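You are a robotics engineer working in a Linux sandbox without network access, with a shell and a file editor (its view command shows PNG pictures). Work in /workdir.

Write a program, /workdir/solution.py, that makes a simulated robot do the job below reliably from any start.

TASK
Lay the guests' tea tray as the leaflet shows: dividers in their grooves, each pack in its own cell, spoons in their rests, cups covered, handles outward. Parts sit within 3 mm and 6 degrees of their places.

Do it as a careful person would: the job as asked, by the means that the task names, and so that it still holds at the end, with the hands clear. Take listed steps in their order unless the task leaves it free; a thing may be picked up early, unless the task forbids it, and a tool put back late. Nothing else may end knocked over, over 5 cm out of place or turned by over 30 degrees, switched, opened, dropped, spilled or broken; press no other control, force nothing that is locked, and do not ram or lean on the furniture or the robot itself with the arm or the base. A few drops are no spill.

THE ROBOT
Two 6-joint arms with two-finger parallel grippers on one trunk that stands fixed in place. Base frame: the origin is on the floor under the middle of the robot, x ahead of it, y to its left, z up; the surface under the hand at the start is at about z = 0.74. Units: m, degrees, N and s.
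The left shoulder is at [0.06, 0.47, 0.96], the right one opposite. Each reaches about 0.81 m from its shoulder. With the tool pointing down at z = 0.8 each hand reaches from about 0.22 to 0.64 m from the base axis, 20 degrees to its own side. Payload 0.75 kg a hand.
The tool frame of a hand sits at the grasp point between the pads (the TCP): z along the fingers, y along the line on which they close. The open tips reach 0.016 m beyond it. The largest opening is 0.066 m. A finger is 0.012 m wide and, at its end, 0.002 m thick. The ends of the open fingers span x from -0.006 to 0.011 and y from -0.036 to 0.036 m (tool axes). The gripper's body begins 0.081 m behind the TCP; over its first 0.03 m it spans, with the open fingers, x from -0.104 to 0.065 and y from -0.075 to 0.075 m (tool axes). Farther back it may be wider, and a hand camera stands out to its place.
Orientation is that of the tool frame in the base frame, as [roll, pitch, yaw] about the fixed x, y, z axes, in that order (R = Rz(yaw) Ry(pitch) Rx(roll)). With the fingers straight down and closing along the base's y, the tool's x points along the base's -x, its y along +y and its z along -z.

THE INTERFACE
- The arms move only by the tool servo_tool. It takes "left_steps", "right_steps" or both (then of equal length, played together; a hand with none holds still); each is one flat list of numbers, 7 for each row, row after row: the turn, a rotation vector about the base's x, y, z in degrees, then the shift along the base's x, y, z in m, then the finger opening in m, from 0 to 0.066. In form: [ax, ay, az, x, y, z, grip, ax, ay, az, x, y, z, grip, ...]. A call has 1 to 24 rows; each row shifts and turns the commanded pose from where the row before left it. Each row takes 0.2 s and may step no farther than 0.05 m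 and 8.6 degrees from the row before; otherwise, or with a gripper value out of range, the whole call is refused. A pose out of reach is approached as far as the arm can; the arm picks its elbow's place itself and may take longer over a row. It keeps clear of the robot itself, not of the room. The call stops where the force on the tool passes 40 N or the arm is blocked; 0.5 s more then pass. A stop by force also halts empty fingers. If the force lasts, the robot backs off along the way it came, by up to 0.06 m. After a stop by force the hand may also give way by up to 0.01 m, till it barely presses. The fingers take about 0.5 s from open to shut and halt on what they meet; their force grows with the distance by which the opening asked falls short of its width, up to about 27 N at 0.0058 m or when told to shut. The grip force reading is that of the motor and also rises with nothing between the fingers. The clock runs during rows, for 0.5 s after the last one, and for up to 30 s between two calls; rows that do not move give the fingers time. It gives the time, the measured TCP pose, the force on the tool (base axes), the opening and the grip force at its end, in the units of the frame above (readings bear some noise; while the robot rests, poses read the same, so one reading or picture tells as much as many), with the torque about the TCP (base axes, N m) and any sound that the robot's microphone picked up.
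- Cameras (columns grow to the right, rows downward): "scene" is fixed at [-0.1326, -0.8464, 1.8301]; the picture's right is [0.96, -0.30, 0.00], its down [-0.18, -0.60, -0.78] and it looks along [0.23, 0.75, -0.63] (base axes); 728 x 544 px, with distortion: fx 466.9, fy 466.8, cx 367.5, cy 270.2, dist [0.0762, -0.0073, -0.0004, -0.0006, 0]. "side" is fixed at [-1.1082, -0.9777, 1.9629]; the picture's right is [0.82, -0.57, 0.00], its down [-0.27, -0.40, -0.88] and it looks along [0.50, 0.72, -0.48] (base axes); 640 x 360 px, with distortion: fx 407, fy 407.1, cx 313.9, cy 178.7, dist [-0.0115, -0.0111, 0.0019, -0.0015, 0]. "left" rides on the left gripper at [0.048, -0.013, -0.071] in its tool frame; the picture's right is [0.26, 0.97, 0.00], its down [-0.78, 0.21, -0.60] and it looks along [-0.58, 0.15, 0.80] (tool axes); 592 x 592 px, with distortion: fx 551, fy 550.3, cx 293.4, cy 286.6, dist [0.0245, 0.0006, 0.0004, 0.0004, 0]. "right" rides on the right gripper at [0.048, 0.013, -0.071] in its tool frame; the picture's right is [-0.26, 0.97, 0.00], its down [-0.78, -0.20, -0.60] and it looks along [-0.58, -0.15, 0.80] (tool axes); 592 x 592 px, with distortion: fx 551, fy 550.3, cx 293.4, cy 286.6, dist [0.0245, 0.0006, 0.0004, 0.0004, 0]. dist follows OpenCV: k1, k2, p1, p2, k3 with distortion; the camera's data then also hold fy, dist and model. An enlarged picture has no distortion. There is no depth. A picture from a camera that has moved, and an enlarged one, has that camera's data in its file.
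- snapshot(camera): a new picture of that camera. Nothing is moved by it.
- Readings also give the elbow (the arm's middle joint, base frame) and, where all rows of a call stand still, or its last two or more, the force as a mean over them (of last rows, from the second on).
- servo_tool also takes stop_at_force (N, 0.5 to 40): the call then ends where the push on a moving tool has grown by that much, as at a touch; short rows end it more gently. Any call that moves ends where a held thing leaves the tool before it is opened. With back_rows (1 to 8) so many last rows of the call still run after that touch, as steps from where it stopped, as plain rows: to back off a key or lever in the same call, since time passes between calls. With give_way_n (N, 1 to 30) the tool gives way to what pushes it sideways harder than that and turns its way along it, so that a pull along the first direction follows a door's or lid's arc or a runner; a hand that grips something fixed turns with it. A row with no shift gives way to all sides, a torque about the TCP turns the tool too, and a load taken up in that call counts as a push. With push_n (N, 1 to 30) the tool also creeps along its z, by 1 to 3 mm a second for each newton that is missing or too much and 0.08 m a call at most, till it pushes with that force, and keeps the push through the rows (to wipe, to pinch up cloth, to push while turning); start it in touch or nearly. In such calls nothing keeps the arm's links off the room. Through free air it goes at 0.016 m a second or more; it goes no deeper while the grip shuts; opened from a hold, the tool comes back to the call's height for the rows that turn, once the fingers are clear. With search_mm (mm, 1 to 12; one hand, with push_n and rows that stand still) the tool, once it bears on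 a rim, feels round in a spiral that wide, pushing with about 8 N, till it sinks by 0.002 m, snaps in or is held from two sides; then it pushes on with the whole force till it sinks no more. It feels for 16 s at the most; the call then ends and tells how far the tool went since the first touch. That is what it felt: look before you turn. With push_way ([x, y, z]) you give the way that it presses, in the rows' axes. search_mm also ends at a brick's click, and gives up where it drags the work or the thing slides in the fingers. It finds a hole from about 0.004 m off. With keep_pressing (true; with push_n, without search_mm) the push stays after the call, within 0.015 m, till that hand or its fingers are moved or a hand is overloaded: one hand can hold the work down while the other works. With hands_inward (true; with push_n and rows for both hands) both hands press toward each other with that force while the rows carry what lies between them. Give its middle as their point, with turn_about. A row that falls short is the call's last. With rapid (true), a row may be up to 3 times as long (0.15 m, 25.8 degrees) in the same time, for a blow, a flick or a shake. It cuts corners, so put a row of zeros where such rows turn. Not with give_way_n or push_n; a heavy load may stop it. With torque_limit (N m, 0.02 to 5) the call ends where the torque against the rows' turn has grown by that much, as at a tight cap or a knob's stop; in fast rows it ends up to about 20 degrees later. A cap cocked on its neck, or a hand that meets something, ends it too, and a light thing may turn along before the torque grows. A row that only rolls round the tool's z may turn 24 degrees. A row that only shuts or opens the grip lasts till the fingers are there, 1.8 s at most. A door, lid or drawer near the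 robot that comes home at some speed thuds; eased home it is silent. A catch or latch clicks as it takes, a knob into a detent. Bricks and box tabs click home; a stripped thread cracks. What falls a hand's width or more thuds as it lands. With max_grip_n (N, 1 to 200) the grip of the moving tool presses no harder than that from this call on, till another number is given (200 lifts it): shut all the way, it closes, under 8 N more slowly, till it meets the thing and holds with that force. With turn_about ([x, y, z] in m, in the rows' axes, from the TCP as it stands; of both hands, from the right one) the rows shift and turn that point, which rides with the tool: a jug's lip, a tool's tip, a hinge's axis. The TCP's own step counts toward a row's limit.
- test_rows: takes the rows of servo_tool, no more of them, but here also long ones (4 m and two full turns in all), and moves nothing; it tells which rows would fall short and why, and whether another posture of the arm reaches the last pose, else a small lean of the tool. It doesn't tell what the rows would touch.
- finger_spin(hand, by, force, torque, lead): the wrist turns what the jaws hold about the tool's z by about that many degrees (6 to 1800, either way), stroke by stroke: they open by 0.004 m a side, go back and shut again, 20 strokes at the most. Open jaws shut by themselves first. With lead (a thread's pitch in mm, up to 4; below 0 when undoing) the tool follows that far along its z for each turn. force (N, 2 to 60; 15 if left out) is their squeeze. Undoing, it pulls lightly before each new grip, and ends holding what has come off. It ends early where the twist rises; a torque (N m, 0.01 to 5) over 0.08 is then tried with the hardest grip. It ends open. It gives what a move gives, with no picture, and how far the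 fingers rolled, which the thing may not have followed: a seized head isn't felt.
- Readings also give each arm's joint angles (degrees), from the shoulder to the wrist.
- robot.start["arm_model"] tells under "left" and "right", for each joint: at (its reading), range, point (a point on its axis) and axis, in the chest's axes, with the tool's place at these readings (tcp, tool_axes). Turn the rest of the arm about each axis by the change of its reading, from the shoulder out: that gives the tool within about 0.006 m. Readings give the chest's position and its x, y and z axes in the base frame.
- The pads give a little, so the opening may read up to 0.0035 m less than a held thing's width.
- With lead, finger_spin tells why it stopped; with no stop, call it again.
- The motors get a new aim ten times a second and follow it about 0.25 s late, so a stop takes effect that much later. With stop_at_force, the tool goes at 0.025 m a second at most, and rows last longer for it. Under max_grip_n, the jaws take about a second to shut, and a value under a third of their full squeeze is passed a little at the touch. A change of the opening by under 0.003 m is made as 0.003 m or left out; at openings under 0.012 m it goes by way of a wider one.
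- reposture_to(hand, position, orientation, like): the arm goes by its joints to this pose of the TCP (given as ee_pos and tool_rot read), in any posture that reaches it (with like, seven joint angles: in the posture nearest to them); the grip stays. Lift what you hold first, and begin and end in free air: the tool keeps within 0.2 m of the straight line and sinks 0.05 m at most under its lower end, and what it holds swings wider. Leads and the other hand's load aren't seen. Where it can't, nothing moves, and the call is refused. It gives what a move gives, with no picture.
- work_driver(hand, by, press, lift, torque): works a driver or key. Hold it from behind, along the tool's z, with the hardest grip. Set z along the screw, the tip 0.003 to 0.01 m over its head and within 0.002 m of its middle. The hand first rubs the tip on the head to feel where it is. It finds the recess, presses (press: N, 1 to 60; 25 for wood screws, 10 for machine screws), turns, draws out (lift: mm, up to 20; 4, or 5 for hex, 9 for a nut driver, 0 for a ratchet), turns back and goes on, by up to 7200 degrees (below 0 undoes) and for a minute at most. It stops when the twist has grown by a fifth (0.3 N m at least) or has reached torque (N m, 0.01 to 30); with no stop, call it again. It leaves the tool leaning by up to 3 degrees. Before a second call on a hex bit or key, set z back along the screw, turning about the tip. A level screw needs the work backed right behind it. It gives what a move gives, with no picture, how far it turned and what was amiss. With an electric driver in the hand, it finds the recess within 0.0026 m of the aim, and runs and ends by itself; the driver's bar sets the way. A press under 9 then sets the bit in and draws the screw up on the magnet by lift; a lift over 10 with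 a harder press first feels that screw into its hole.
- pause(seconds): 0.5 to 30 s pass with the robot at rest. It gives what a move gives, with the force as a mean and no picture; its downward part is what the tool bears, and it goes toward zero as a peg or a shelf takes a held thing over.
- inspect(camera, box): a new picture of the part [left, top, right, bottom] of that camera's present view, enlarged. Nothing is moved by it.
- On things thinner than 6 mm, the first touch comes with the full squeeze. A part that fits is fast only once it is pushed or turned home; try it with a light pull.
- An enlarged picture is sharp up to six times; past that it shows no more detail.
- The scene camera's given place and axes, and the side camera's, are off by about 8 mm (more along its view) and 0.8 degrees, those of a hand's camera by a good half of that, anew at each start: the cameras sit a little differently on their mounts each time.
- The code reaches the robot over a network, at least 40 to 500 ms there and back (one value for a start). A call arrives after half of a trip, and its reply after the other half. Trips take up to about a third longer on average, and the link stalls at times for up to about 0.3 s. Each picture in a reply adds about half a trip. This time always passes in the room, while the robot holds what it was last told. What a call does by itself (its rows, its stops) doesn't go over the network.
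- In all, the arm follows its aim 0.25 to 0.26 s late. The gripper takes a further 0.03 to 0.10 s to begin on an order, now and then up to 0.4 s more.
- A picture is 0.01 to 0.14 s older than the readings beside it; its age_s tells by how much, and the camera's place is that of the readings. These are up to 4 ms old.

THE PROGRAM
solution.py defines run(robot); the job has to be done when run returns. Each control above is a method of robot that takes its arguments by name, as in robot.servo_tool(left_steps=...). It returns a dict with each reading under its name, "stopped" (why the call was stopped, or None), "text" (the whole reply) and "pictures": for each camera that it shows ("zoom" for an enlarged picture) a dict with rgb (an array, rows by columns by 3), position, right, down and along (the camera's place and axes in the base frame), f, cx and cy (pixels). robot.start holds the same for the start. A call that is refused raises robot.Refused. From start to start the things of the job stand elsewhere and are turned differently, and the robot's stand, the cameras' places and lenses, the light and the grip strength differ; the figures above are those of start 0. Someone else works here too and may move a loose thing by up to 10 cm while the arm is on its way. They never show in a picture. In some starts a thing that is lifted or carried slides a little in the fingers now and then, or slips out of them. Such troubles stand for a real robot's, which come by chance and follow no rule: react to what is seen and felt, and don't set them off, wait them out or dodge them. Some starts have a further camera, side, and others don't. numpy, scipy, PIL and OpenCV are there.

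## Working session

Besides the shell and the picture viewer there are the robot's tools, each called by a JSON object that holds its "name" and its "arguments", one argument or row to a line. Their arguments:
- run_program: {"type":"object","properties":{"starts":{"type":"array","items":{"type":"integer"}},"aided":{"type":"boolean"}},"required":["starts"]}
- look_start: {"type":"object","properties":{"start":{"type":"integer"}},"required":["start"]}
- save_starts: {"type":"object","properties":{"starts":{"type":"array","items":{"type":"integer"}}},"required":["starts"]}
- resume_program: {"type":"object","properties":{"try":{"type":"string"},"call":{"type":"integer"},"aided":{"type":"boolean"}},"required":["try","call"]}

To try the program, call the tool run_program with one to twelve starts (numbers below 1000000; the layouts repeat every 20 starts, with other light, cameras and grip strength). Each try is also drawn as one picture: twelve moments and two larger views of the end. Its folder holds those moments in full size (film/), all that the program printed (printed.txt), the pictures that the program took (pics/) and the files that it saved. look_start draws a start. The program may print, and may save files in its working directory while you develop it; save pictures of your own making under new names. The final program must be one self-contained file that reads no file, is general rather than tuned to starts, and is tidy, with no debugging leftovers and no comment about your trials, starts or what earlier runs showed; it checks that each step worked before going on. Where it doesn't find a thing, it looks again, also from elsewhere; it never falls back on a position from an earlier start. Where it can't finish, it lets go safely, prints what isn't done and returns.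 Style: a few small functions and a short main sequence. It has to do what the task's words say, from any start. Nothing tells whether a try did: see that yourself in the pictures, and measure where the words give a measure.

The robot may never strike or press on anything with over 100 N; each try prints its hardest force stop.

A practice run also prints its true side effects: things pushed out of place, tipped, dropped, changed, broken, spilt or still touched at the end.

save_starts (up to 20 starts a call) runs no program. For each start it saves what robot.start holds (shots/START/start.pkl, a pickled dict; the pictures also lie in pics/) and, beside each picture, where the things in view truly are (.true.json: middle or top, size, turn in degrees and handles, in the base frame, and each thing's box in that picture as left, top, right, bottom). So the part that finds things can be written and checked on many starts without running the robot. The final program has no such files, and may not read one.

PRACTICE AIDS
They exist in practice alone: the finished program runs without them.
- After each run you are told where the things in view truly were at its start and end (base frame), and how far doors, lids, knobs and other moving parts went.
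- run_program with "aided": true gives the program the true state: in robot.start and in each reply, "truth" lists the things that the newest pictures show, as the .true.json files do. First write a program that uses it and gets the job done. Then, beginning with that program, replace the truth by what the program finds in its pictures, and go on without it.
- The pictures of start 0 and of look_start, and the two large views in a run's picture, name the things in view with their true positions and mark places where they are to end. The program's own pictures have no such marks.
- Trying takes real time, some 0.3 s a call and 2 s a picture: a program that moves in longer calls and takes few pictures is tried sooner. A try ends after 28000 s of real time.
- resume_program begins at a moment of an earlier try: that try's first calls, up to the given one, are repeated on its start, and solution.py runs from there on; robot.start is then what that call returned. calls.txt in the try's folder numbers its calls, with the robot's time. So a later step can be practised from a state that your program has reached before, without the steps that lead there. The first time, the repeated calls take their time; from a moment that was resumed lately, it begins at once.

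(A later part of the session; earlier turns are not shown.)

```bash
cd /workdir && cat src/j_job.py
```

```text
# ---------------------------------------------------------------- handling

SEARCH_OFFSETS = [turn("z", 137.5 * k)[:2, 0] * 0.55 * MM * k ** 0.5 for k in range(15)]


def holding(arm, carry):
    return arm.gap == 0 and abs(arm.width / MM - carry.width) < min(4.5, 0.6 * carry.width)


def let_go(arm, width):
    arm.set_gap(opening(width) * MM)
    arm.move(arm.tool @ shift(z=-BACK))


def pick(job, part, carry):
    """Takes a part up; gives its pose in the tool's frame."""
    arm, above = carry.arm, carry.start @ carry.grip @ shift(z=-BACK)
    part.pose, arm.gap = carry.start, opening(carry.width) * MM
    travel(job, arm, above)
    for back in (0.03, 0):
        if not confirm(job, part, [arm.look()]) or apart(part.kind, carry.start, part.pose) > 6 * MM:
            arm.move(above)
            raise Trouble("it is not where it was", carry.start)
        tool = part.pose @ carry.grip @ shift(z=-back)
        arm.move(tool)
        arm.trim(PINCH, moved(tool, PINCH[None])[0], (2 if back else 1) * MM, tries=4)
    if carry.press:
        arm.dip(PINCH, moved(tool, PINCH[None])[0], carry.press)
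    arm.set_gap(0, max_grip_n=part.kind.squeeze)
    off = untwist(inv(arm.tool) @ part.pose @ carry.grip)
    note("  gripped", arm.width * 1e3, dp(np.eye(4), twist(off)))  #D
    part.lose()
    if not holding(arm, carry):
        let_go(arm, carry.width)
        raise Trouble("the grip missed", tool)
    return twist(off * (0, 1, 0, 1, 0, 1)) @ inv(carry.grip)


def held_pose(arm, shape, hold, view):
    """Where a part sits in the fingers, between which it may have slid or turned."""
    tool, fits = view.pose @ inv(arm.mount), []
    slips = [shift(*PINCH) @ shift(z=dz * MM) @ turn("y", angle) @ shift(*-PINCH) for dz in (0, 6) for angle in (0, -8, 8, -18, 18)]
    for slip in slips:
        fits.append(fit(shape, tool @ slip @ hold, [view], (16, 10, 6, 3, 2, 2), spread(1, 1)))
        if fits[0][1] > 0.45:
            break
    T, score, _ = max(fits, key=lambda f: f[1])
    note("  held", score, len(fits), dp(hold, inv(tool) @ T))  #D
    return inv(tool) @ T if score > 0.25 else hold


def watched_hold(job, arm, shape, hold):
    """The hold as the other hand's camera finds it from two sides, measured against the tray itself."""
    watcher, views, seen = arm.partner, [], []
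    for _ in range(2):
        T = arm.tool @ hold
        others = [(fingers(round(arm.width / MM)), arm.tool, MM), (PALM, arm.tool, 0), *[(*thing, MM) for thing in job.standing()]]
        watcher.move(best_vantage(watcher, [(shape, T, MM), (TRAY, job.tray, 0)], others, views), 1)
        view = watcher.look(T[:3, 3] + max(shape.radius, 0.07) * np.r_[np.eye(3), -np.eye(3)])
        about = shift(*T[:3, 3]) @ turn("z", heading(job.tray))
        tray, score, _ = fit_about(TRAY, job.tray, [view], (18, 12, 7, 4, 2, 2), spread(0.15, 3), [*others, (shape, T, 4 * MM)])
        note("  tray", score, len(view.outline(TRAY, tray, others)[0]), dp(about, tray @ inv(job.tray) @ about))  #D
        keep("watch", arm.tool, hold, job.tray, arm.width, state(job))  #D
        view.pose = job.tray @ inv(tray) @ view.pose
        views.append(view)
        seen += [(view, arm.tool)] * (score > 0.25)
    if not seen:
        raise Trouble("the tray is not where it was", job.tray)
    for view, tool in seen:
        view.pose = arm.tool @ inv(tool) @ view.pose
    T, score, _ = fit_about(shape, arm.tool @ hold, [view for view, _ in seen], (14, 9, 5, 3, 2, 2), spread(1.5, 3), [*others, (TRAY, job.tray, 0)])
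    note("  watched", score, "apart", norm(np.subtract(*[unit(view.pose[:3, 3] - T[:3, 3]) for view in views])), dp(arm.tool @ hold, T))  #D
    return inv(arm.tool) @ T if score > 0.25 else hold


def enter(arm, foot, mouth):
    """Tries gently to pass a point of the held part through a narrow mouth."""
    arm.trim(foot, mouth, 0.35 * MM, 2.3 * MM)
    for more in (0.05, 0.45):
        arm.dip(foot, mouth, 3 * MM, more)
        note("   enter", (moved(arm.tool, foot[None])[0] - mouth) * 1e3, arm.force)  #D
        if moved(arm.tool, foot[None])[0, 2] < mouth[2] - 2.5 * MM:
            return True
    return False


def lower(arm, end, hold):
    """Lowers a held part in short steps; gives the height at which it came to bear."""
    before, height = np.inf, (arm.tool @ hold - end)[2, 3]
    while MM < height < before - MM:
        arm.move(shift(z=max(height - 8 * MM, -3 * MM)) @ end @ inv(hold), 0.3, touching=True)
        before, height = height, (arm.tool @ hold - end)[2, 3]
        note("   lower", dp(end, arm.tool @ hold), arm.force)  #D
    return height


def insert(job, arm, kind, hold, end):
    """Feels a held part into a place of the tray, in a spiral round where it is seen to be."""
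    rim = kind.rim
    for k, offset in enumerate(SEARCH_OFFSETS):
        if k % 3 == 0:
            hold = watched_hold(job, arm, kind.shape, hold)
        if np.degrees(norm(untwist(inv(end) @ arm.tool @ hold)[:3])) > 1.2:
            arm.move(shift(z=rim + 4 * MM) @ end @ inv(hold))
        aim = end @ shift(*offset)
        if enter(arm, hold[:3, 3], aim[:3, 3] + (0, 0, rim)):
            rim = lower(arm, aim, hold)
            note("  lowered to", rim * 1e3, "try", k + 1, dp(end, arm.tool @ hold))  #D
            if rim < 2.5 * MM:
                return hold
        arm.trim(hold[:3, 3], end[:3, 3] + (0, 0, rim), MM, 3 * MM, 2)
    raise Trouble("it does not go in", end)


def even_out(job, arm, hold, end):
    """Slides a held spoon along its rests, which do not guide it lengthwise."""
    for _ in range(3):
        hold = watched_hold(job, arm, SPOON, hold)
        off = (inv(end) @ arm.tool @ hold)[:3, 3]
        note("  lowered spoon", _, dp(end, arm.tool @ hold))  #D
        if abs(off[1]) < MM and off[2] < 2.5 * MM:
            return
        arm.trim(hold[:3, 3], end[:3, 3] + (0, 0, MM), 0.4 * MM, tries=6)


def put(job, arm, kind, hold, end):
    """Carries a held part to a place of the tray, to its stand or to level ground."""
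    in_tray = any(norm((job.tray @ place - end)[:3, 3]) < 5 * MM for step in STEPS if step.kind is kind for place in step.places)
    rim = kind.rim * in_tray
    travel(job, arm, shift(z=rim + 0.02) @ end @ inv(hold), moved(hold, skin(kind.shape.hulls, 10 * MM)))
    hold = held_pose(arm, kind.shape, hold, arm.look())
    arm.move(shift(z=rim + 6 * MM) @ end @ inv(hold))
    if not in_tray:
        lower(arm, end, hold)
    elif kind is SPOONS:
        even_out(job, arm, insert(job, arm, kind, hold, end), end)
    else:
        insert(job, arm, kind, hold, end)


def carry_over(job, part, carry):
    """One carry. If the part cannot be put where it should go, it goes back to where it came from."""
    arm, hold = carry.arm, pick(job, part, carry)
    try:
        put(job, arm, part.kind, hold, carry.end)
    except Trouble as trouble:
        note("TROUBLE in put", trouble, arm.width * 1e3, arm.tool[:3, 3] * 1e3)  #D
        job.doubts.append(arm.tool[:2, 3])
        if holding(arm, carry):
            put(job, arm, part.kind, hold, carry.start)
            part.pose = carry.start
        raise
    finally:
        let_go(arm, carry.width)
    part.pose = carry.end @ carry.settle
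    if not confirm(job, part, [arm.look()], 0.4):
        raise Trouble("it does not stand where it was put", carry.end)
    part.pose = carry.end @ carry.settle


def draw_tray(job):
    """Draws the tray nearer by its rim where the arms could not otherwise serve all its places."""
    terrain = job.terrain()
    loose = [(shape, T) for shape, T in job.standing() if not stands_on(TRAY, job.tray, T)]
    pull = (better_tray_pose(job.arms, job.tray, Terrain(job.ground, job.fixtures[1:] + loose)) - job.tray)[:3, 3]
    note("pull", pull * 1e3)  #D
    if not pull.any():
        return
    holds = np.array([job.tray @ turn("z", side) @ shift(along, -(0.167 if side % 180 else 0.117), z) @ turn("z", flip) @ turn("y", 180 + lean)
                      for side, flip, lean, z in itertools.product((0, 90, 180, 270), (0, 180), range(-40, 41, 10), (0.0285, 0.0295))
                      for along in np.arange(-0.15, 0.151, 0.01) if abs(along) < (0.101 if side % 180 else 1)]) @ shift(*-PINCH)
    aside = norm(unit((holds - job.tray)[:, :2, 3]) - unit(pull[:2]))
    costs = np.array([reach_cost(arm, holds) + reach_cost(arm, shift(*pull) @ holds) for arm in job.arms])
    costs += terrain.crowding(holds, hand(17)) + (aside / 0.12) ** 2 + 500 * holds[:, 2, 3]
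    a, k = np.unravel_index(costs.argmin(), costs.shape)
    if np.isinf(costs.min()):
        return
    arm, grip = job.arms[a], inv(job.tray) @ holds[k]
    note(" pull grip", arm.side, costs.min() - 380, grip[:3, 3] * 1e3, 180 - tilt(grip))  #D
    travel(job, arm, holds[k] @ shift(z=-BACK))
    T, score, _ = fit(TRAY, job.tray, [arm.look()], (8, 4, 2, 1, 1), spread(0.2, 1.5), [(*thing, MM) for thing in job.standing()])
    note("  tray", score, dp(job.tray, T))  #D
    if score < 0.25:
        raise Trouble("the tray is not where it was", job.tray)
    job.move_fixture(0, T)
    arm.gap = 17 * MM
    for back in (0.015, 0):
        arm.move(job.tray @ grip @ shift(z=-back))
        arm.trim(PINCH, moved(job.tray @ grip @ shift(z=-back), PINCH[None])[0], MM, tries=4)
    arm.set_gap(0, max_grip_n=200)
    note(" rim gripped", arm.width * 1e3)  #D
    start = arm.tool
    try:
        arm.follow([arm.solve(shift(*np.linspace(0 * pull, pull, 4)[1:].T) @ start)], 0.25)
        for _ in range(3):
            note(" pulled", ((arm.tool - start)[:3, 3] - pull) * 1e3, arm.force)  #D
            if norm((arm.tool - start)[:3, 3] - pull) > 4 * MM:
                arm.move(shift(*pull) @ start, 0.25)
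    finally:
        arm.bias = np.zeros(6)
        arm.move(arm.tool, 0.3, touching=True)
        job.move_fixture(0, shift(*(arm.tool - start)[:2, 3]) @ job.tray)
        let_go(arm, 6)
    review(job, job.tray[:2, 3])


# ---------------------------------------------------------------- the job

def seated(job, part, place):
    """Whether a part sits in a place. All but the spoons are centred by the place itself."""
    offs = [untwist(inv(job.tray @ place @ twin) @ part.pose) for twin in part.kind.twins]
    off = min(offs, key=lambda x: norm(x[:3]))
    angle = np.degrees(norm(off[:2] if len(offs) > 4 else off[:3]))
    if norm(off[3:]) < 0.02: note("  off", part.name, off[3:] * 1e3, angle)  #D
    return norm(off[3:5]) < (2.2 if part.kind is SPOONS else 5) * MM and abs(off[5]) < 4.5 * MM and angle < 4.5


def open_places(job, step):
    """The step's places that are still to be filled, the farthest first. A cover needs its cup."""
    filled = [part.place for part in job.parts if part.place is not None]
    tasks = [(name, place) for name, place in zip(step.names, step.places) if not any(place is other for other in filled)
             and (step.kind is not COVERS or any((place == other)[:2, 3].all() for other in filled))]
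    return sorted(tasks, key=lambda task: -norm((job.tray @ task[1])[:3, 3] - shoulder(step.side)))


def next_carry(job, step, parts, place):
    """The cheapest way to begin bringing one of these parts to a place."""
    goal = job.tray @ place
    strays = [part for part in parts if stands_on(TRAY, job.tray, part.pose)]
    parts = [part for part in parts if norm((part.pose - goal)[:2, 3]) < 0.03] or strays or parts
    plans = [(plan_carry(job.arms, step.kind, part.pose, goal, [], job.terrain(part)), part) for part in parts]
    if min(carry.cost for carry, _ in plans) > CARRY_COST + 2.5:
        plans = []
        for part in parts:
            others = [other.pose for other in job.parts if other is not part and other.kind is step.kind and other.pose is not None]
            vacant = [T for T in (job.tray @ place for _, place in open_places(job, step)) if all(norm((T - other)[:2, 3]) > 0.03 for other in others)]
            stops = possible_stops(step.kind, part.pose, vacant, job.tray, job.terrain(part))
            plans.append((plan_carry(job.arms, step.kind, part.pose, goal, stops, job.terrain(part)), part))
    return min(plans, key=lambda plan: plan[0].cost)


def advance(job, step, name, place):
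    """Makes one carry toward filling a place; tells whether there is more to do."""
    recover(job)
    free = [part for part in job.parts if part.name == name and part.place is None and part.pose is not None]
    for part in free:
        if seated(job, part, place):
            part.place = place
            return False
    if not free:
        return False
    if norm((job.drawn_to - job.tray)[:2, 3]) > 0.015:
        draw_tray(job)
        job.drawn_to = job.tray
        return True
    carry, part = next_carry(job, step, free, place)
    note("CARRY", name, carry.arm.side, carry.cost, carry.start[:2, 3], tilt(carry.start), carry.end[:2, 3], tilt(carry.end), "lean", 180 - tilt(np.array([carry.start, carry.end]) @ carry.grip), carry.width, "press" * int(carry.press > 0))  #D
    keep("job", state(job))  #D
    if np.isinf(carry.cost):
        job.doubts.append(part.pose[:2, 3])
        part.lose()
        return False
    job.shunned += [carry.start @ carry.grip, carry.end @ carry.grip]
    carry_over(job, part, carry)
    return True


def check(job):
    """Looks the tray over, and frees the places whose parts do not sit as they should."""
    job.doubts.append(job.tray[:2, 3])
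    recover(job)
    for part in job.parts:
        if part.place is not None and not seated(job, part, part.place):
            part.place = None


def persist(job, action, *details):
    """Repeats an action while it tells that there is more to do, and after trouble while patience lasts."""
    job.shunned = []
    for _ in range(12):
        try:
            if job.patience == 0 or not action(job, *details):
                return
        except Trouble as trouble:
            note("TROUBLE", details[1:2], trouble)  #D
            job.doubts += [T[:2, 3] for T in trouble.poses]
            job.patience -= 1


def lay(job, step):
    """One step of the leaflet. What its check finds undone gets two more turns."""
    for _ in range(3):
        tasks = open_places(job, step)
        for name, place in tasks:
            persist(job, advance, step, name, place)
        if tasks:
            persist(job, check)


def run(robot):
    job = Job(robot)
    try:
        take_stock(job)
        for step in 2 * STEPS:  # the second round mends what was disturbed later
            lay(job, step)
        for arm in job.arms:
            park(arm, job.terrain())
    except Trouble as trouble:
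        print("Stopped:", trouble)
    for part in job.parts:
        if part.place is None:
            print("Not done:", part.name)
```

```bash
cd /workdir && cat src/a_geom.py src/b_shape.py src/c_view.py
```

```text
"""Lays the guests' tea tray as the leaflet shows.

The hand cameras find the tray and the parts by fitting their known shapes to the pictures.
The tray also serves as the target on which both arms are calibrated.
Lengths are metres (shapes are written in millimetres), angles degrees, poses 4 x 4 matrices.
"""
import collections
import contextlib
import copy
import functools
import itertools

import cv2
import numpy as np
from scipy.interpolate import interp1d
from scipy.ndimage import percentile_filter
from scipy.spatial import ConvexHull
from scipy.spatial.transform import Rotation

MM = 0.001
TABLE = 0.74
BOARD = TABLE + 0.008
OPEN = 0.066


# ---------------------------------------------------------------- poses

def turn(axis, angle):
    i, j = {"x": (1, 2), "y": (2, 0), "z": (0, 1)}[axis]
    a = np.radians(angle)
    T = np.tile(np.eye(4), np.shape(a) + (1, 1))
    T[..., i, i] = T[..., j, j] = np.cos(a)
    T[..., j, i], T[..., i, j] = np.sin(a), -np.sin(a)
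    return T


def shift(x=0.0, y=0.0, z=0.0):
    p = np.stack(np.broadcast_arrays(x, y, z), -1)
    T = np.tile(np.eye(4), p.shape[:-1] + (1, 1))
    T[..., :3, 3] = p
    return T


def pose(R, p):
    T = shift(*p)
    T[:3, :3] = R
    return T


def twist(x):
    """The pose with rotation vector x[:3] (radians) and shift x[3:]."""
    return pose(Rotation.from_rotvec(x[:3]).as_matrix(), x[3:])


def untwist(T):
    return np.r_[Rotation.from_matrix(T[:3, :3]).as_rotvec(), T[:3, 3]]


def inv(T):
    return np.linalg.inv(T)


def moved(T, points):
    return points @ np.swapaxes(T[..., :3, :3], -1, -2) + T[..., None, :3, 3]


def norm(v):
    return np.linalg.norm(v, axis=-1)


def unit(v):
    return v / (norm(v)[..., None] + 1e-12)


def heading(T):
    return np.degrees(np.arctan2(T[1, 0], T[0, 0]))


def tilt(T):
    return np.degrees(np.arccos(np.clip(T[..., 2, 2], -1, 1)))


def spread(degrees, millimetres):
    """Standard deviations of a twist."""
    return np.r_[np.radians(degrees) * np.ones(3), np.multiply(millimetres, MM) * np.ones(3)]


# ---------------------------------------------------------------- kinematics

UPPER, FORE, HAND, BEND = 0.30594, 0.3, 0.1997, 11.31
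SIGN = {"left": -1, "right": 1}
JOINT_LOW, JOINT_HIGH = (-100, -98, 24, -125, 12, -168), (150, 69, 152, 125, 121, 168)


def shoulder(side):
    return np.array([0.06, -SIGN[side] * 0.47, 0.96])


def links(side, q):
    """Poses of the elbow, the wrist and the tool at joint angles q."""
    s, q = SIGN[side], np.moveaxis(q, -1, 0)
    elbow = shift(*shoulder(side)) @ turn("z", s * q[0]) @ turn("y", q[1] + BEND) @ shift(z=UPPER)
    wrist = elbow @ turn("y", q[2] - BEND - 90) @ shift(FORE)
    hand = wrist @ turn("x", s * q[3]) @ turn("y", q[4]) @ turn("x", s * q[5])
    return elbow, wrist, hand @ turn("y", 90) @ shift(z=HAND)


def forward(side, q):
    return links(side, q)[2]


def inverse(side, T):
    """Joint angles for tool poses; beyond its reach the arm comes out stretched."""
    s, w = SIGN[side], T[..., :3, 3] - HAND * T[..., :3, 2] - shoulder(side)
    waist = np.degrees(np.arctan2(w[..., 1], w[..., 0]))
    bend = np.arccos(np.clip((norm(w) ** 2 - UPPER ** 2 - FORE ** 2) / (2 * UPPER * FORE), -1, 1))
    lift = np.arctan2(norm(w[..., :2]), w[..., 2]) - np.arctan2(FORE * np.sin(bend), UPPER + FORE * np.cos(bend))
    M = turn("y", 90 - np.degrees(lift + bend)) @ turn("z", -waist) @ T @ turn("y", -90)
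    return np.stack([s * waist, np.degrees(lift) - BEND, np.degrees(bend) + BEND,
                     s * np.degrees(np.arctan2(M[..., 1, 0], -M[..., 2, 0])),
                     np.degrees(np.arccos(np.clip(M[..., 0, 0], -1, 1))),
                     s * np.degrees(np.arctan2(M[..., 0, 1], M[..., 0, 2]))], -1)


def slack(q):
    """Degrees left to the nearest joint limit."""
    return np.minimum(q - JOINT_LOW, JOINT_HIGH - q).min(-1)


# ---------------------------------------------------------------- shapes

def edge(a, b, n1, n2, sharp=True, step=4.0):
    """Samples of an edge as rows of point, direction, the two faces' normals and sharpness."""
    a, b = np.array(a, float), np.array(b, float)
    count = max(1, int(norm(b - a) / step))
    along = (np.arange(count)[:, None] + 0.5) / count
    return np.c_[(a + along * (b - a)) * MM, np.tile(np.r_[unit(b - a), n1, n2, sharp], (count, 1))]


def convex(corners, sharp=True, step=4.0):
    hull, rows = ConvexHull(corners), []
    for face, k in itertools.product(range(len(hull.simplices)), range(3)):
        other = hull.neighbors[face, k]
        m, n = hull.equations[[face, other], :3]
        if face < other and m @ n < 0.999:
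            rows.append(edge(*hull.points[np.delete(hull.simplices[face], k)], m, n, sharp, step))
    return np.vstack(rows), hull.points * MM


def block(x0, x1, y0, y1, z0, z1, step=4.0):
    return convex(list(itertools.product((x0, x1), (y0, y1), (z0, z1))), step=step)


def lathe(*profile, at=np.eye(4), facets=40):
    """A round body from (radius, height) points that run from its foot over its outside."""
    line = np.array([(r, 0, z) for r, z in profile], float)
    normals = np.cross((0, 1, 0), unit(np.diff(line, axis=0)))
    rings = [np.r_[p * MM, 0, 1, 0, m, n, m @ n < 0.8] for p, m, n in zip(line[1:-1], normals, normals[1:])]
    half = turn("z", 180 / facets)[:3, :3]
    ribs = [edge(a, b, half @ n, n @ half, False) for a, b, n in zip(line, line[1:], normals) if abs(n[2]) < 0.99]
    rows = np.vstack(rings + ribs)
    turns = turn("z", np.arange(facets) * 360 / facets)
    rows = np.vstack([placed(at @ T, rows) for T in turns])
    return rows, moved(at @ turns[::2], line * MM).reshape(-1, 3)


def rod(a, b, radius):
    """A tube between two points (x, z) of the plane y = 0."""
    d = np.subtract(b, a)
    at = shift(a[0] * MM, 0, a[1] * MM) @ turn("y", np.degrees(np.arctan2(*d)))
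    rows, corners = lathe((0, 0), (radius, 0), (radius, norm(d)), (0, norm(d)), at=at, facets=12)
    return rows[rows[:, 12] == 0], corners


def ring(x, y, z, radius, upright=False):
    """A circular edge on a level face, or on an upright round one."""
    normal = (1, 0, 0) if upright else (0, 0, 1)
    row = np.r_[radius * MM, 0, 0, 0, 1, 0, normal, normal, 1][None]
    return np.vstack([placed(shift(x * MM, y * MM, z * MM) @ turn("z", a), row) for a in range(0, 360, 9)])


def placed(T, rows):
    vectors = rows[:, :12].reshape(-1, 4, 3) @ T[:3, :3].T
    vectors[:, 0] += T[:3, 3]
    vectors[:, 1] = unit(vectors[:, 1])
    return np.c_[vectors.reshape(-1, 12), rows[:, 12]]


class Shape:
    """A union of convex pieces: its edge samples, and the corners and planes of each piece."""

    def __init__(self, *pieces, marks=()):
        self.hulls = [corners[ConvexHull(corners).vertices] for _, corners in pieces]
        planes = [np.unique(ConvexHull(h).equations.round(6), axis=0) for h in self.hulls]
        self.planes, self.firsts = np.vstack(planes), np.cumsum([0] + [len(p) for p in planes[:-1]])
        self.corners = np.vstack(self.hulls)
        self.radius = norm(self.corners).max()
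        rows = np.vstack([rows for rows, _ in pieces])
        p, m, n = rows[:, :3], rows[:, 6:9] * MM / 5, rows[:, 9:12] * MM / 5
        filled = sum(self.depth(p + step) > 0 for step in (m + n, m - n, n - m))
        self.edges = np.vstack([rows[(filled % 2 == 0) | (abs((m * n).sum(1)) > 1e-9)], *marks])

    def depth(self, points):
        """How far points lie inside the shape (negative: outside)."""
        beyond = points @ self.planes[:, :3].T + self.planes[:, 3]
        return -np.maximum.reduceat(beyond, self.firsts, axis=1).min(1)

    def hides(self, points, eye, margin):
        """Which points the shape, grown by the margin, hides from the eye."""
        a = points @ self.planes[:, :3].T + self.planes[:, 3] - margin
        b = self.planes[:, :3] @ eye + self.planes[:, 3] - margin
        cross = a / (a - b + 1e-12)
        enters = np.maximum.reduceat(np.where(a > 0, np.where(b > 0, 2, cross), 0), self.firsts, axis=1)
        leaves = np.minimum.reduceat(np.where(b > 0, cross, 1), self.firsts, axis=1)
        return (enters < leaves).any(1)


def spoon_rests(xs, ys, z):
    pieces = []
    for x, y in itertools.product(xs, ys):
        pieces.append(block(x - 10.3, x + 10.3, y - 3, y + 3, z, z + 12, 3))
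        pieces += [block(x + 6.4 * s, x + 10.3 * s, y - 3, y + 3, z + 12, z + 18, 3) for s in (-1, 1)]
    return pieces


def tray_shape():
    pieces = [block(-170, 170, -120, 120, 0, 20, 7), *spoon_rests((-50, 50), (-29, -90), 20)]
    for s in (-1, 1):
        pieces += [block(-170, 170, 114 * s, 120 * s, 20, 26, 7), block(164 * s, 170 * s, -114, 114, 20, 26, 7),
                   block(-156, 4, 76 + 29 * s, 76 + 33 * s, 20, 50, 5), block(-76 + 74 * s, -76 + 80 * s, 47, 105, 20, 50, 5)]
        pieces += [block(a, b, 76 + 25 * s, 76 + 29 * s, 20, 50)
                   for a, b in ((-150, -116.5), (-111.5, -78.5), (-73.5, -40.5), (-35.5, -2))]
    return Shape(*pieces, marks=[ring(x, y, 20, r) for x, y, r in RECESSES])


def finger(s, gap):
    """The outline of a finger's blade, then the bulge behind it."""
    blade = [(x, y, 15) for x in (-0.3, 9.5) for y in (-0.2, 1.6)] + [(x, y, -35) for x in (-18.7, 19.2) for y in (5, 24.3)]
    bulge = [(x * k, y, z) for k in (-1, 1) for y in (5, 24.5) for x, z in ((18, -29), (29, -35), (33, -46), (21, -76))]
    rows, corners = convex([(x, s * (y + gap / 2), z) for x, y, z in blade], False, 1.0)
    return (rows[rows[:, 2] > -0.026], corners), (rows[:0], np.array([(x, s * (y + gap / 2), z) for x, y, z in bulge]) * MM)


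@functools.cache
def fingers(gap):
    return Shape(*finger(-1, gap), *finger(1, gap))


RECESSES = (110, 68, 27), (108, -40, 31), (-108, -40, 31), (0, -18, 17), (0, -78, 17)
HANDLE = [rod(a, b, 3.5) for a, b in itertools.pairwise(((29, 22), (43, 25), (49, 32), (49, 51), (43, 57), (29, 57)))]
BOWL = shift(0, 41 * MM) @ np.diag([1, 17.5 / 12, 1, 1])
TRAY = tray_shape()
RACK_BOARD = Shape(block(-120, 120, -150, 150, 0, 8, 7), block(-100, 100, -37, 37, 8, 24, 5))
SPOON_BOARD = Shape(block(-120, 120, -150, 150, 0, 8, 7), *spoon_rests((-90, -35), (-120, -59), 8))
DIVIDER = Shape(block(-1.85, 1.85, -28.25, 28.25, 0, 48, 3))
PACK = Shape(block(-16, 16, -24, 24, 0, 66, 3))
MILK = Shape(lathe((0, 0), (13.9, 0), (17, 26.4), (0, 26.4)), lathe((0, 26.4), (18.5, 26.4), (18.5, 27.3), (0, 27.3)))
BOTTLE = Shape(lathe((0, 0), (26.1, 0), (26.1, 100), (14, 126), (0, 126)), lathe((0, 128), (15, 128), (15, 142), (0, 142)),
               marks=[ring(0, 0, 40.5, 26.1, True), ring(0, 0, 85.5, 26.1, True)])
SPOON = Shape(block(-4.6, 4.6, -58, 24, 0, 3, 3), lathe((0, -1), (6, -1), (12, 3.5), (0, 3.5), at=BOWL))
CUP_HANDLE = Shape(*HANDLE)
CUP = Shape(lathe((0, 0), (30, 0), (30, 66), (0, 66)), *HANDLE, marks=[ring(0, 0, 66, 26.5)])
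COVER = Shape(lathe((0, 0), (25, 0), (25, 6), (0, 6)), lathe((0, 6), (31, 6), (31, 8.5), (8, 12.5), (0, 12.5)),
              lathe((0, 12.5), (8, 12.5), (8, 26), (7, 28.8), (0, 28.8)))
PALM = Shape(block(-22, 22, -75, 75, -100, -76), block(38, 66, -24, 24, -94, -69), block(-114, -35, -36, 36, -141, -98),
             block(-38, 38, -38, 38, -228, -100))


# ---------------------------------------------------------------- fitting shapes to pictures

COLOURS = {  # hue and saturation, each from and to
    "wood": (14, 50, 0.22, 1), "table": (75, 170, 0.08, 0.5), "white": (0, 360, 0, 0.3),
    "green": (110, 160, 0.55, 1), "red": (-15, 16, 0.65, 1), "purple": (250, 300, 0.35, 1),
    "yellow": (42, 58, 0.65, 1), "teal": (160, 192, 0.25, 1), "blue": (203, 245, 0.28, 1)}


class View:
    """A picture with the pose of its camera."""

    def __init__(self, picture):
        self.rgb = np.ascontiguousarray(picture["rgb"], np.uint8)
        axes = np.array([picture["right"], picture["down"], picture["along"]]).T
        self.read = self.pose = pose(Rotation.from_matrix(axes).as_matrix(), picture["position"])
        self.focal = np.array([picture["f"], picture.get("fy", picture["f"])])
        self.centre = np.array([picture["cx"], picture["cy"]])
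        self.lens = np.array(picture.get("dist", np.zeros(5)))
        self.blind, self.maps, self.inner_edges = np.zeros(self.rgb.shape[:2], np.uint8), {}, True

    def project(self, points):
        c = moved(inv(self.pose), points)
        xy = np.clip(c[..., :2] / np.maximum(c[..., 2:], 1e-4), -3, 3)
        r, (k1, k2, p1, p2, _) = (xy * xy).sum(-1, keepdims=True), self.lens
        return (xy * (1 + k1 * r + k2 * r * r + 2 * xy @ [[p2], [p1]]) + r * (p2, p1)) * self.focal + self.centre

    def mask(self, shape, T, margin):
        """Marks the pixels that a shape near the camera covers."""
        size = np.array(self.blind.shape[::-1])
        grid = np.stack(np.meshgrid(*[np.arange(1.5, n, 4) for n in size]), -1)
        xy = (grid.reshape(-1, 2) - self.centre) / self.focal
        xy /= 1 + self.lens[0] * (xy * xy).sum(1, keepdims=True)
        C = inv(T) @ self.pose
        hidden = shape.hides(moved(C, np.c_[xy, np.ones(len(xy))]), C[:3, 3], margin)
        self.blind = cv2.dilate(cv2.resize(np.uint8(hidden.reshape(grid.shape[:2])), size), np.ones((5, 5)))

    def shows(self, pixels):
        size = np.array(self.blind.shape[::-1])
        at = np.clip(pixels, 0, size - 1).astype(int)
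        return ((pixels > 4) & (pixels < size - 5)).all(-1) & (self.blind[at[..., 1], at[..., 0]] == 0)

    def coloured(self, colour):
        """Which pixels have a colour, at half the picture's size."""
        if colour not in self.maps:
            small = cv2.pyrDown(self.rgb).astype(np.float32) / self.arm.cast
            hue, saturation, value = cv2.split(cv2.cvtColor(small, cv2.COLOR_RGB2HSV))
            for name, (a, b, low, high) in COLOURS.items():
                self.maps[name] = ((hue - a) % 360 <= b - a) & (saturation >= low) & (saturation <= high) & (value > 14)
            self.maps["white"] &= ~self.maps["table"]
            self.maps["blue and white"] = self.maps["blue"] | self.maps["white"]
        return self.maps[colour]

    def mark_strange(self, fixtures, parts):
        """Maps the sharp edges that the known things do not account for."""
        smooth = cv2.GaussianBlur(self.rgb, (0, 0), 0.8).astype(np.float32)
        contrast = 2 * np.hypot(*norm(np.array(np.gradient(smooth, axis=(0, 1))))) / (smooth.mean(2) + 25)
        strange = contrast ** 2 / (contrast ** 2 + 0.15 ** 2)
        for shape, T in fixtures:
            _, pixels, normals = self.outline(shape, T)
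            along = 7 * normals[:, ::-1] * (1, -1)
            cv2.polylines(strange, np.int32(np.stack([pixels - along, pixels + along], 1)), False, 0, 6)
        for hull in (cv2.convexHull(np.int32(self.project(moved(T, hull)))) for shape, T in parts for hull in shape.hulls):
            cv2.polylines(cv2.fillConvexPoly(strange, hull, 0), [hull], True, 0, 6)
        self.maps["strange"] = cv2.dilate(strange, np.ones((3, 3)))[::2, ::2]

    def stencil(self, colour):
        """This view with nothing in it but the outlines of one colour."""
        view = copy.copy(self)
        view.rgb = cv2.cvtColor(cv2.pyrUp(cv2.medianBlur(60 * np.uint8(self.coloured(colour)), 3)), cv2.COLOR_GRAY2RGB)
        view.inner_edges = False
        return view

    def sample(self, image, points):
        """A half-size image's values where points appear, and whether they are in view."""
        pixels = self.project(points)
        seen = self.shows(pixels)
        at = (pixels * seen[..., None] / 2 + 0.5).astype(int)
        return image[at[..., 1], at[..., 0]] * seen, seen

    def outline(self, shape, T, others=()):
        """The visible edge samples of a shape: points in its frame, pixels and pixel normals."""
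        eye, e = (inv(T) @ self.pose)[:3, 3], shape.edges
        a, b = (((eye - e[:, :3]) * e[:, k:k + 3]).sum(1) > 0 for k in (6, 9))
        e = e[np.where((e[:, 12] > 0) & self.inner_edges, a | b, a != b)]
        e = e[self.shows(self.project(moved(T, e[:, :3])))]
        e = e[~shape.hides(e[:, :3], eye, -0.4 * MM)]
        for other, at, margin in others:
            back = inv(at)
            e = e[~other.hides(moved(back @ T, e[:, :3]), (back @ self.pose)[:3, 3], margin)]
        pixels = self.project(moved(T, e[:, :3]))
        along = unit(self.project(moved(T, e[:, :3] + 1e-4 * e[:, 3:6])) - pixels)
        return e[:, :3], pixels, along[:, ::-1] * (-1, 1)

    def nearest_edges(self, pixels, normals, reach):
        """Offset along each normal to the likeliest edge, and that edge's clarity (0 to 1)."""
        half = int(3 * reach + 3)
        steps, side = np.arange(-half, half + 1), normals[:, None, ::-1] * (1, -1)
        lines = pixels[:, None] + steps[:, None] * normals[:, None]
        strips = [cv2.remap(self.rgb, (lines + k * side).astype(np.float32), None, cv2.INTER_LINEAR,
                            borderMode=cv2.BORDER_REPLICATE).astype(np.float32) for k in (-2.6, -1.3, 0, 1.3, 2.6)]
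        mean = sum(strips) / 5
        across = norm(mean[:, 2:] - mean[:, :-2])
        lengthwise = norm(strips[0] + strips[1] - strips[3] - strips[4])[:, 2:-2] / 2
        before, here, after = across[:, :-2], across[:, 1:-1], across[:, 2:]
        contrast = np.maximum(here - 0.5 * lengthwise, 0) / (mean[:, 2:-2].mean(2) + 25)
        clarity = ((here >= after) & (here > before)) * contrast ** 2 / (contrast ** 2 + 0.15 ** 2)
        at = np.arange(len(pixels)), (clarity * np.exp(-0.3 * (steps[2:-2] / reach) ** 2)).argmax(1)
        fine = 0.5 * (before - after)[at] / ((before + after - 2 * here)[at] - 1e-6)
        return steps[2:-2][at[1]] + np.clip(fine, -0.5, 0.5), clarity[at]

    def sensitivity(self, T, points, normals):
        """How a twist of the pose T moves its points along their pixel normals."""
        C = inv(self.pose) @ T
        c, n = moved(C, points), normals * self.focal
        g = np.c_[n / c[:, 2:], -(n * c[:, :2]).sum(1) / c[:, 2] ** 2] @ C[:3, :3]
        return np.c_[np.cross(points, g), g]


def fit(shape, start, views, reaches, freedom, others=()):
    """Fits a pose to the pictures' edges, coarse to fine. Gives pose, share of edges met, information."""
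    T, prior = start, np.diag(freedom ** -2.0)
    for reach in reaches:
        rows = []
        for view in views:
            points, pixels, normals = view.outline(shape, T, others)
            if len(points):
                rows.append(np.c_[view.sensitivity(T, points, normals), np.array(view.nearest_edges(pixels, normals, reach)).T])
        if not rows:
            return start, 0.0, prior
        rows = np.vstack(rows)
        J, offset, clarity, x = rows[:, :6], rows[:, 6], rows[:, 7], np.zeros(6)
        for _ in range(4):
            weight = clarity / (1 + ((offset - J @ x) / (0.8 * reach)) ** 2) ** 2 / reach ** 2
            information = J.T @ (J * weight[:, None]) + prior
            x = np.linalg.solve(information, J.T @ (weight * offset) - prior @ untwist(inv(start) @ T))
        T = T @ twist(x)
    return T, (clarity * np.exp(-0.5 * ((offset - J @ x) / reach) ** 2)).sum() / (len(rows) + 15), information


def fit_about(shape, start, views, reaches, freedom, others=()):
    """Like fit, but a poor result is tried again from starts all round, as far off as the freedom allows."""
    best = fit(shape, start, views, reaches, freedom, others)
    for angle in range(0, 360, 60):
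        if 0 < best[1] < 0.55:
            aside = turn("z", angle)[:3, 0] * 1.5 * freedom[3:].max()
            best = max(best, fit(shape, shift(*aside) @ start, views, reaches, freedom, others), key=lambda f: f[1])
    return best


def votes(views, colour, points):
    """For each point, the share of the views in which it shows the colour."""
    hits, seen = np.sum([view.sample(view.coloured(colour), points) for view in views], 0)
    return hits / (seen + 0.5)
```

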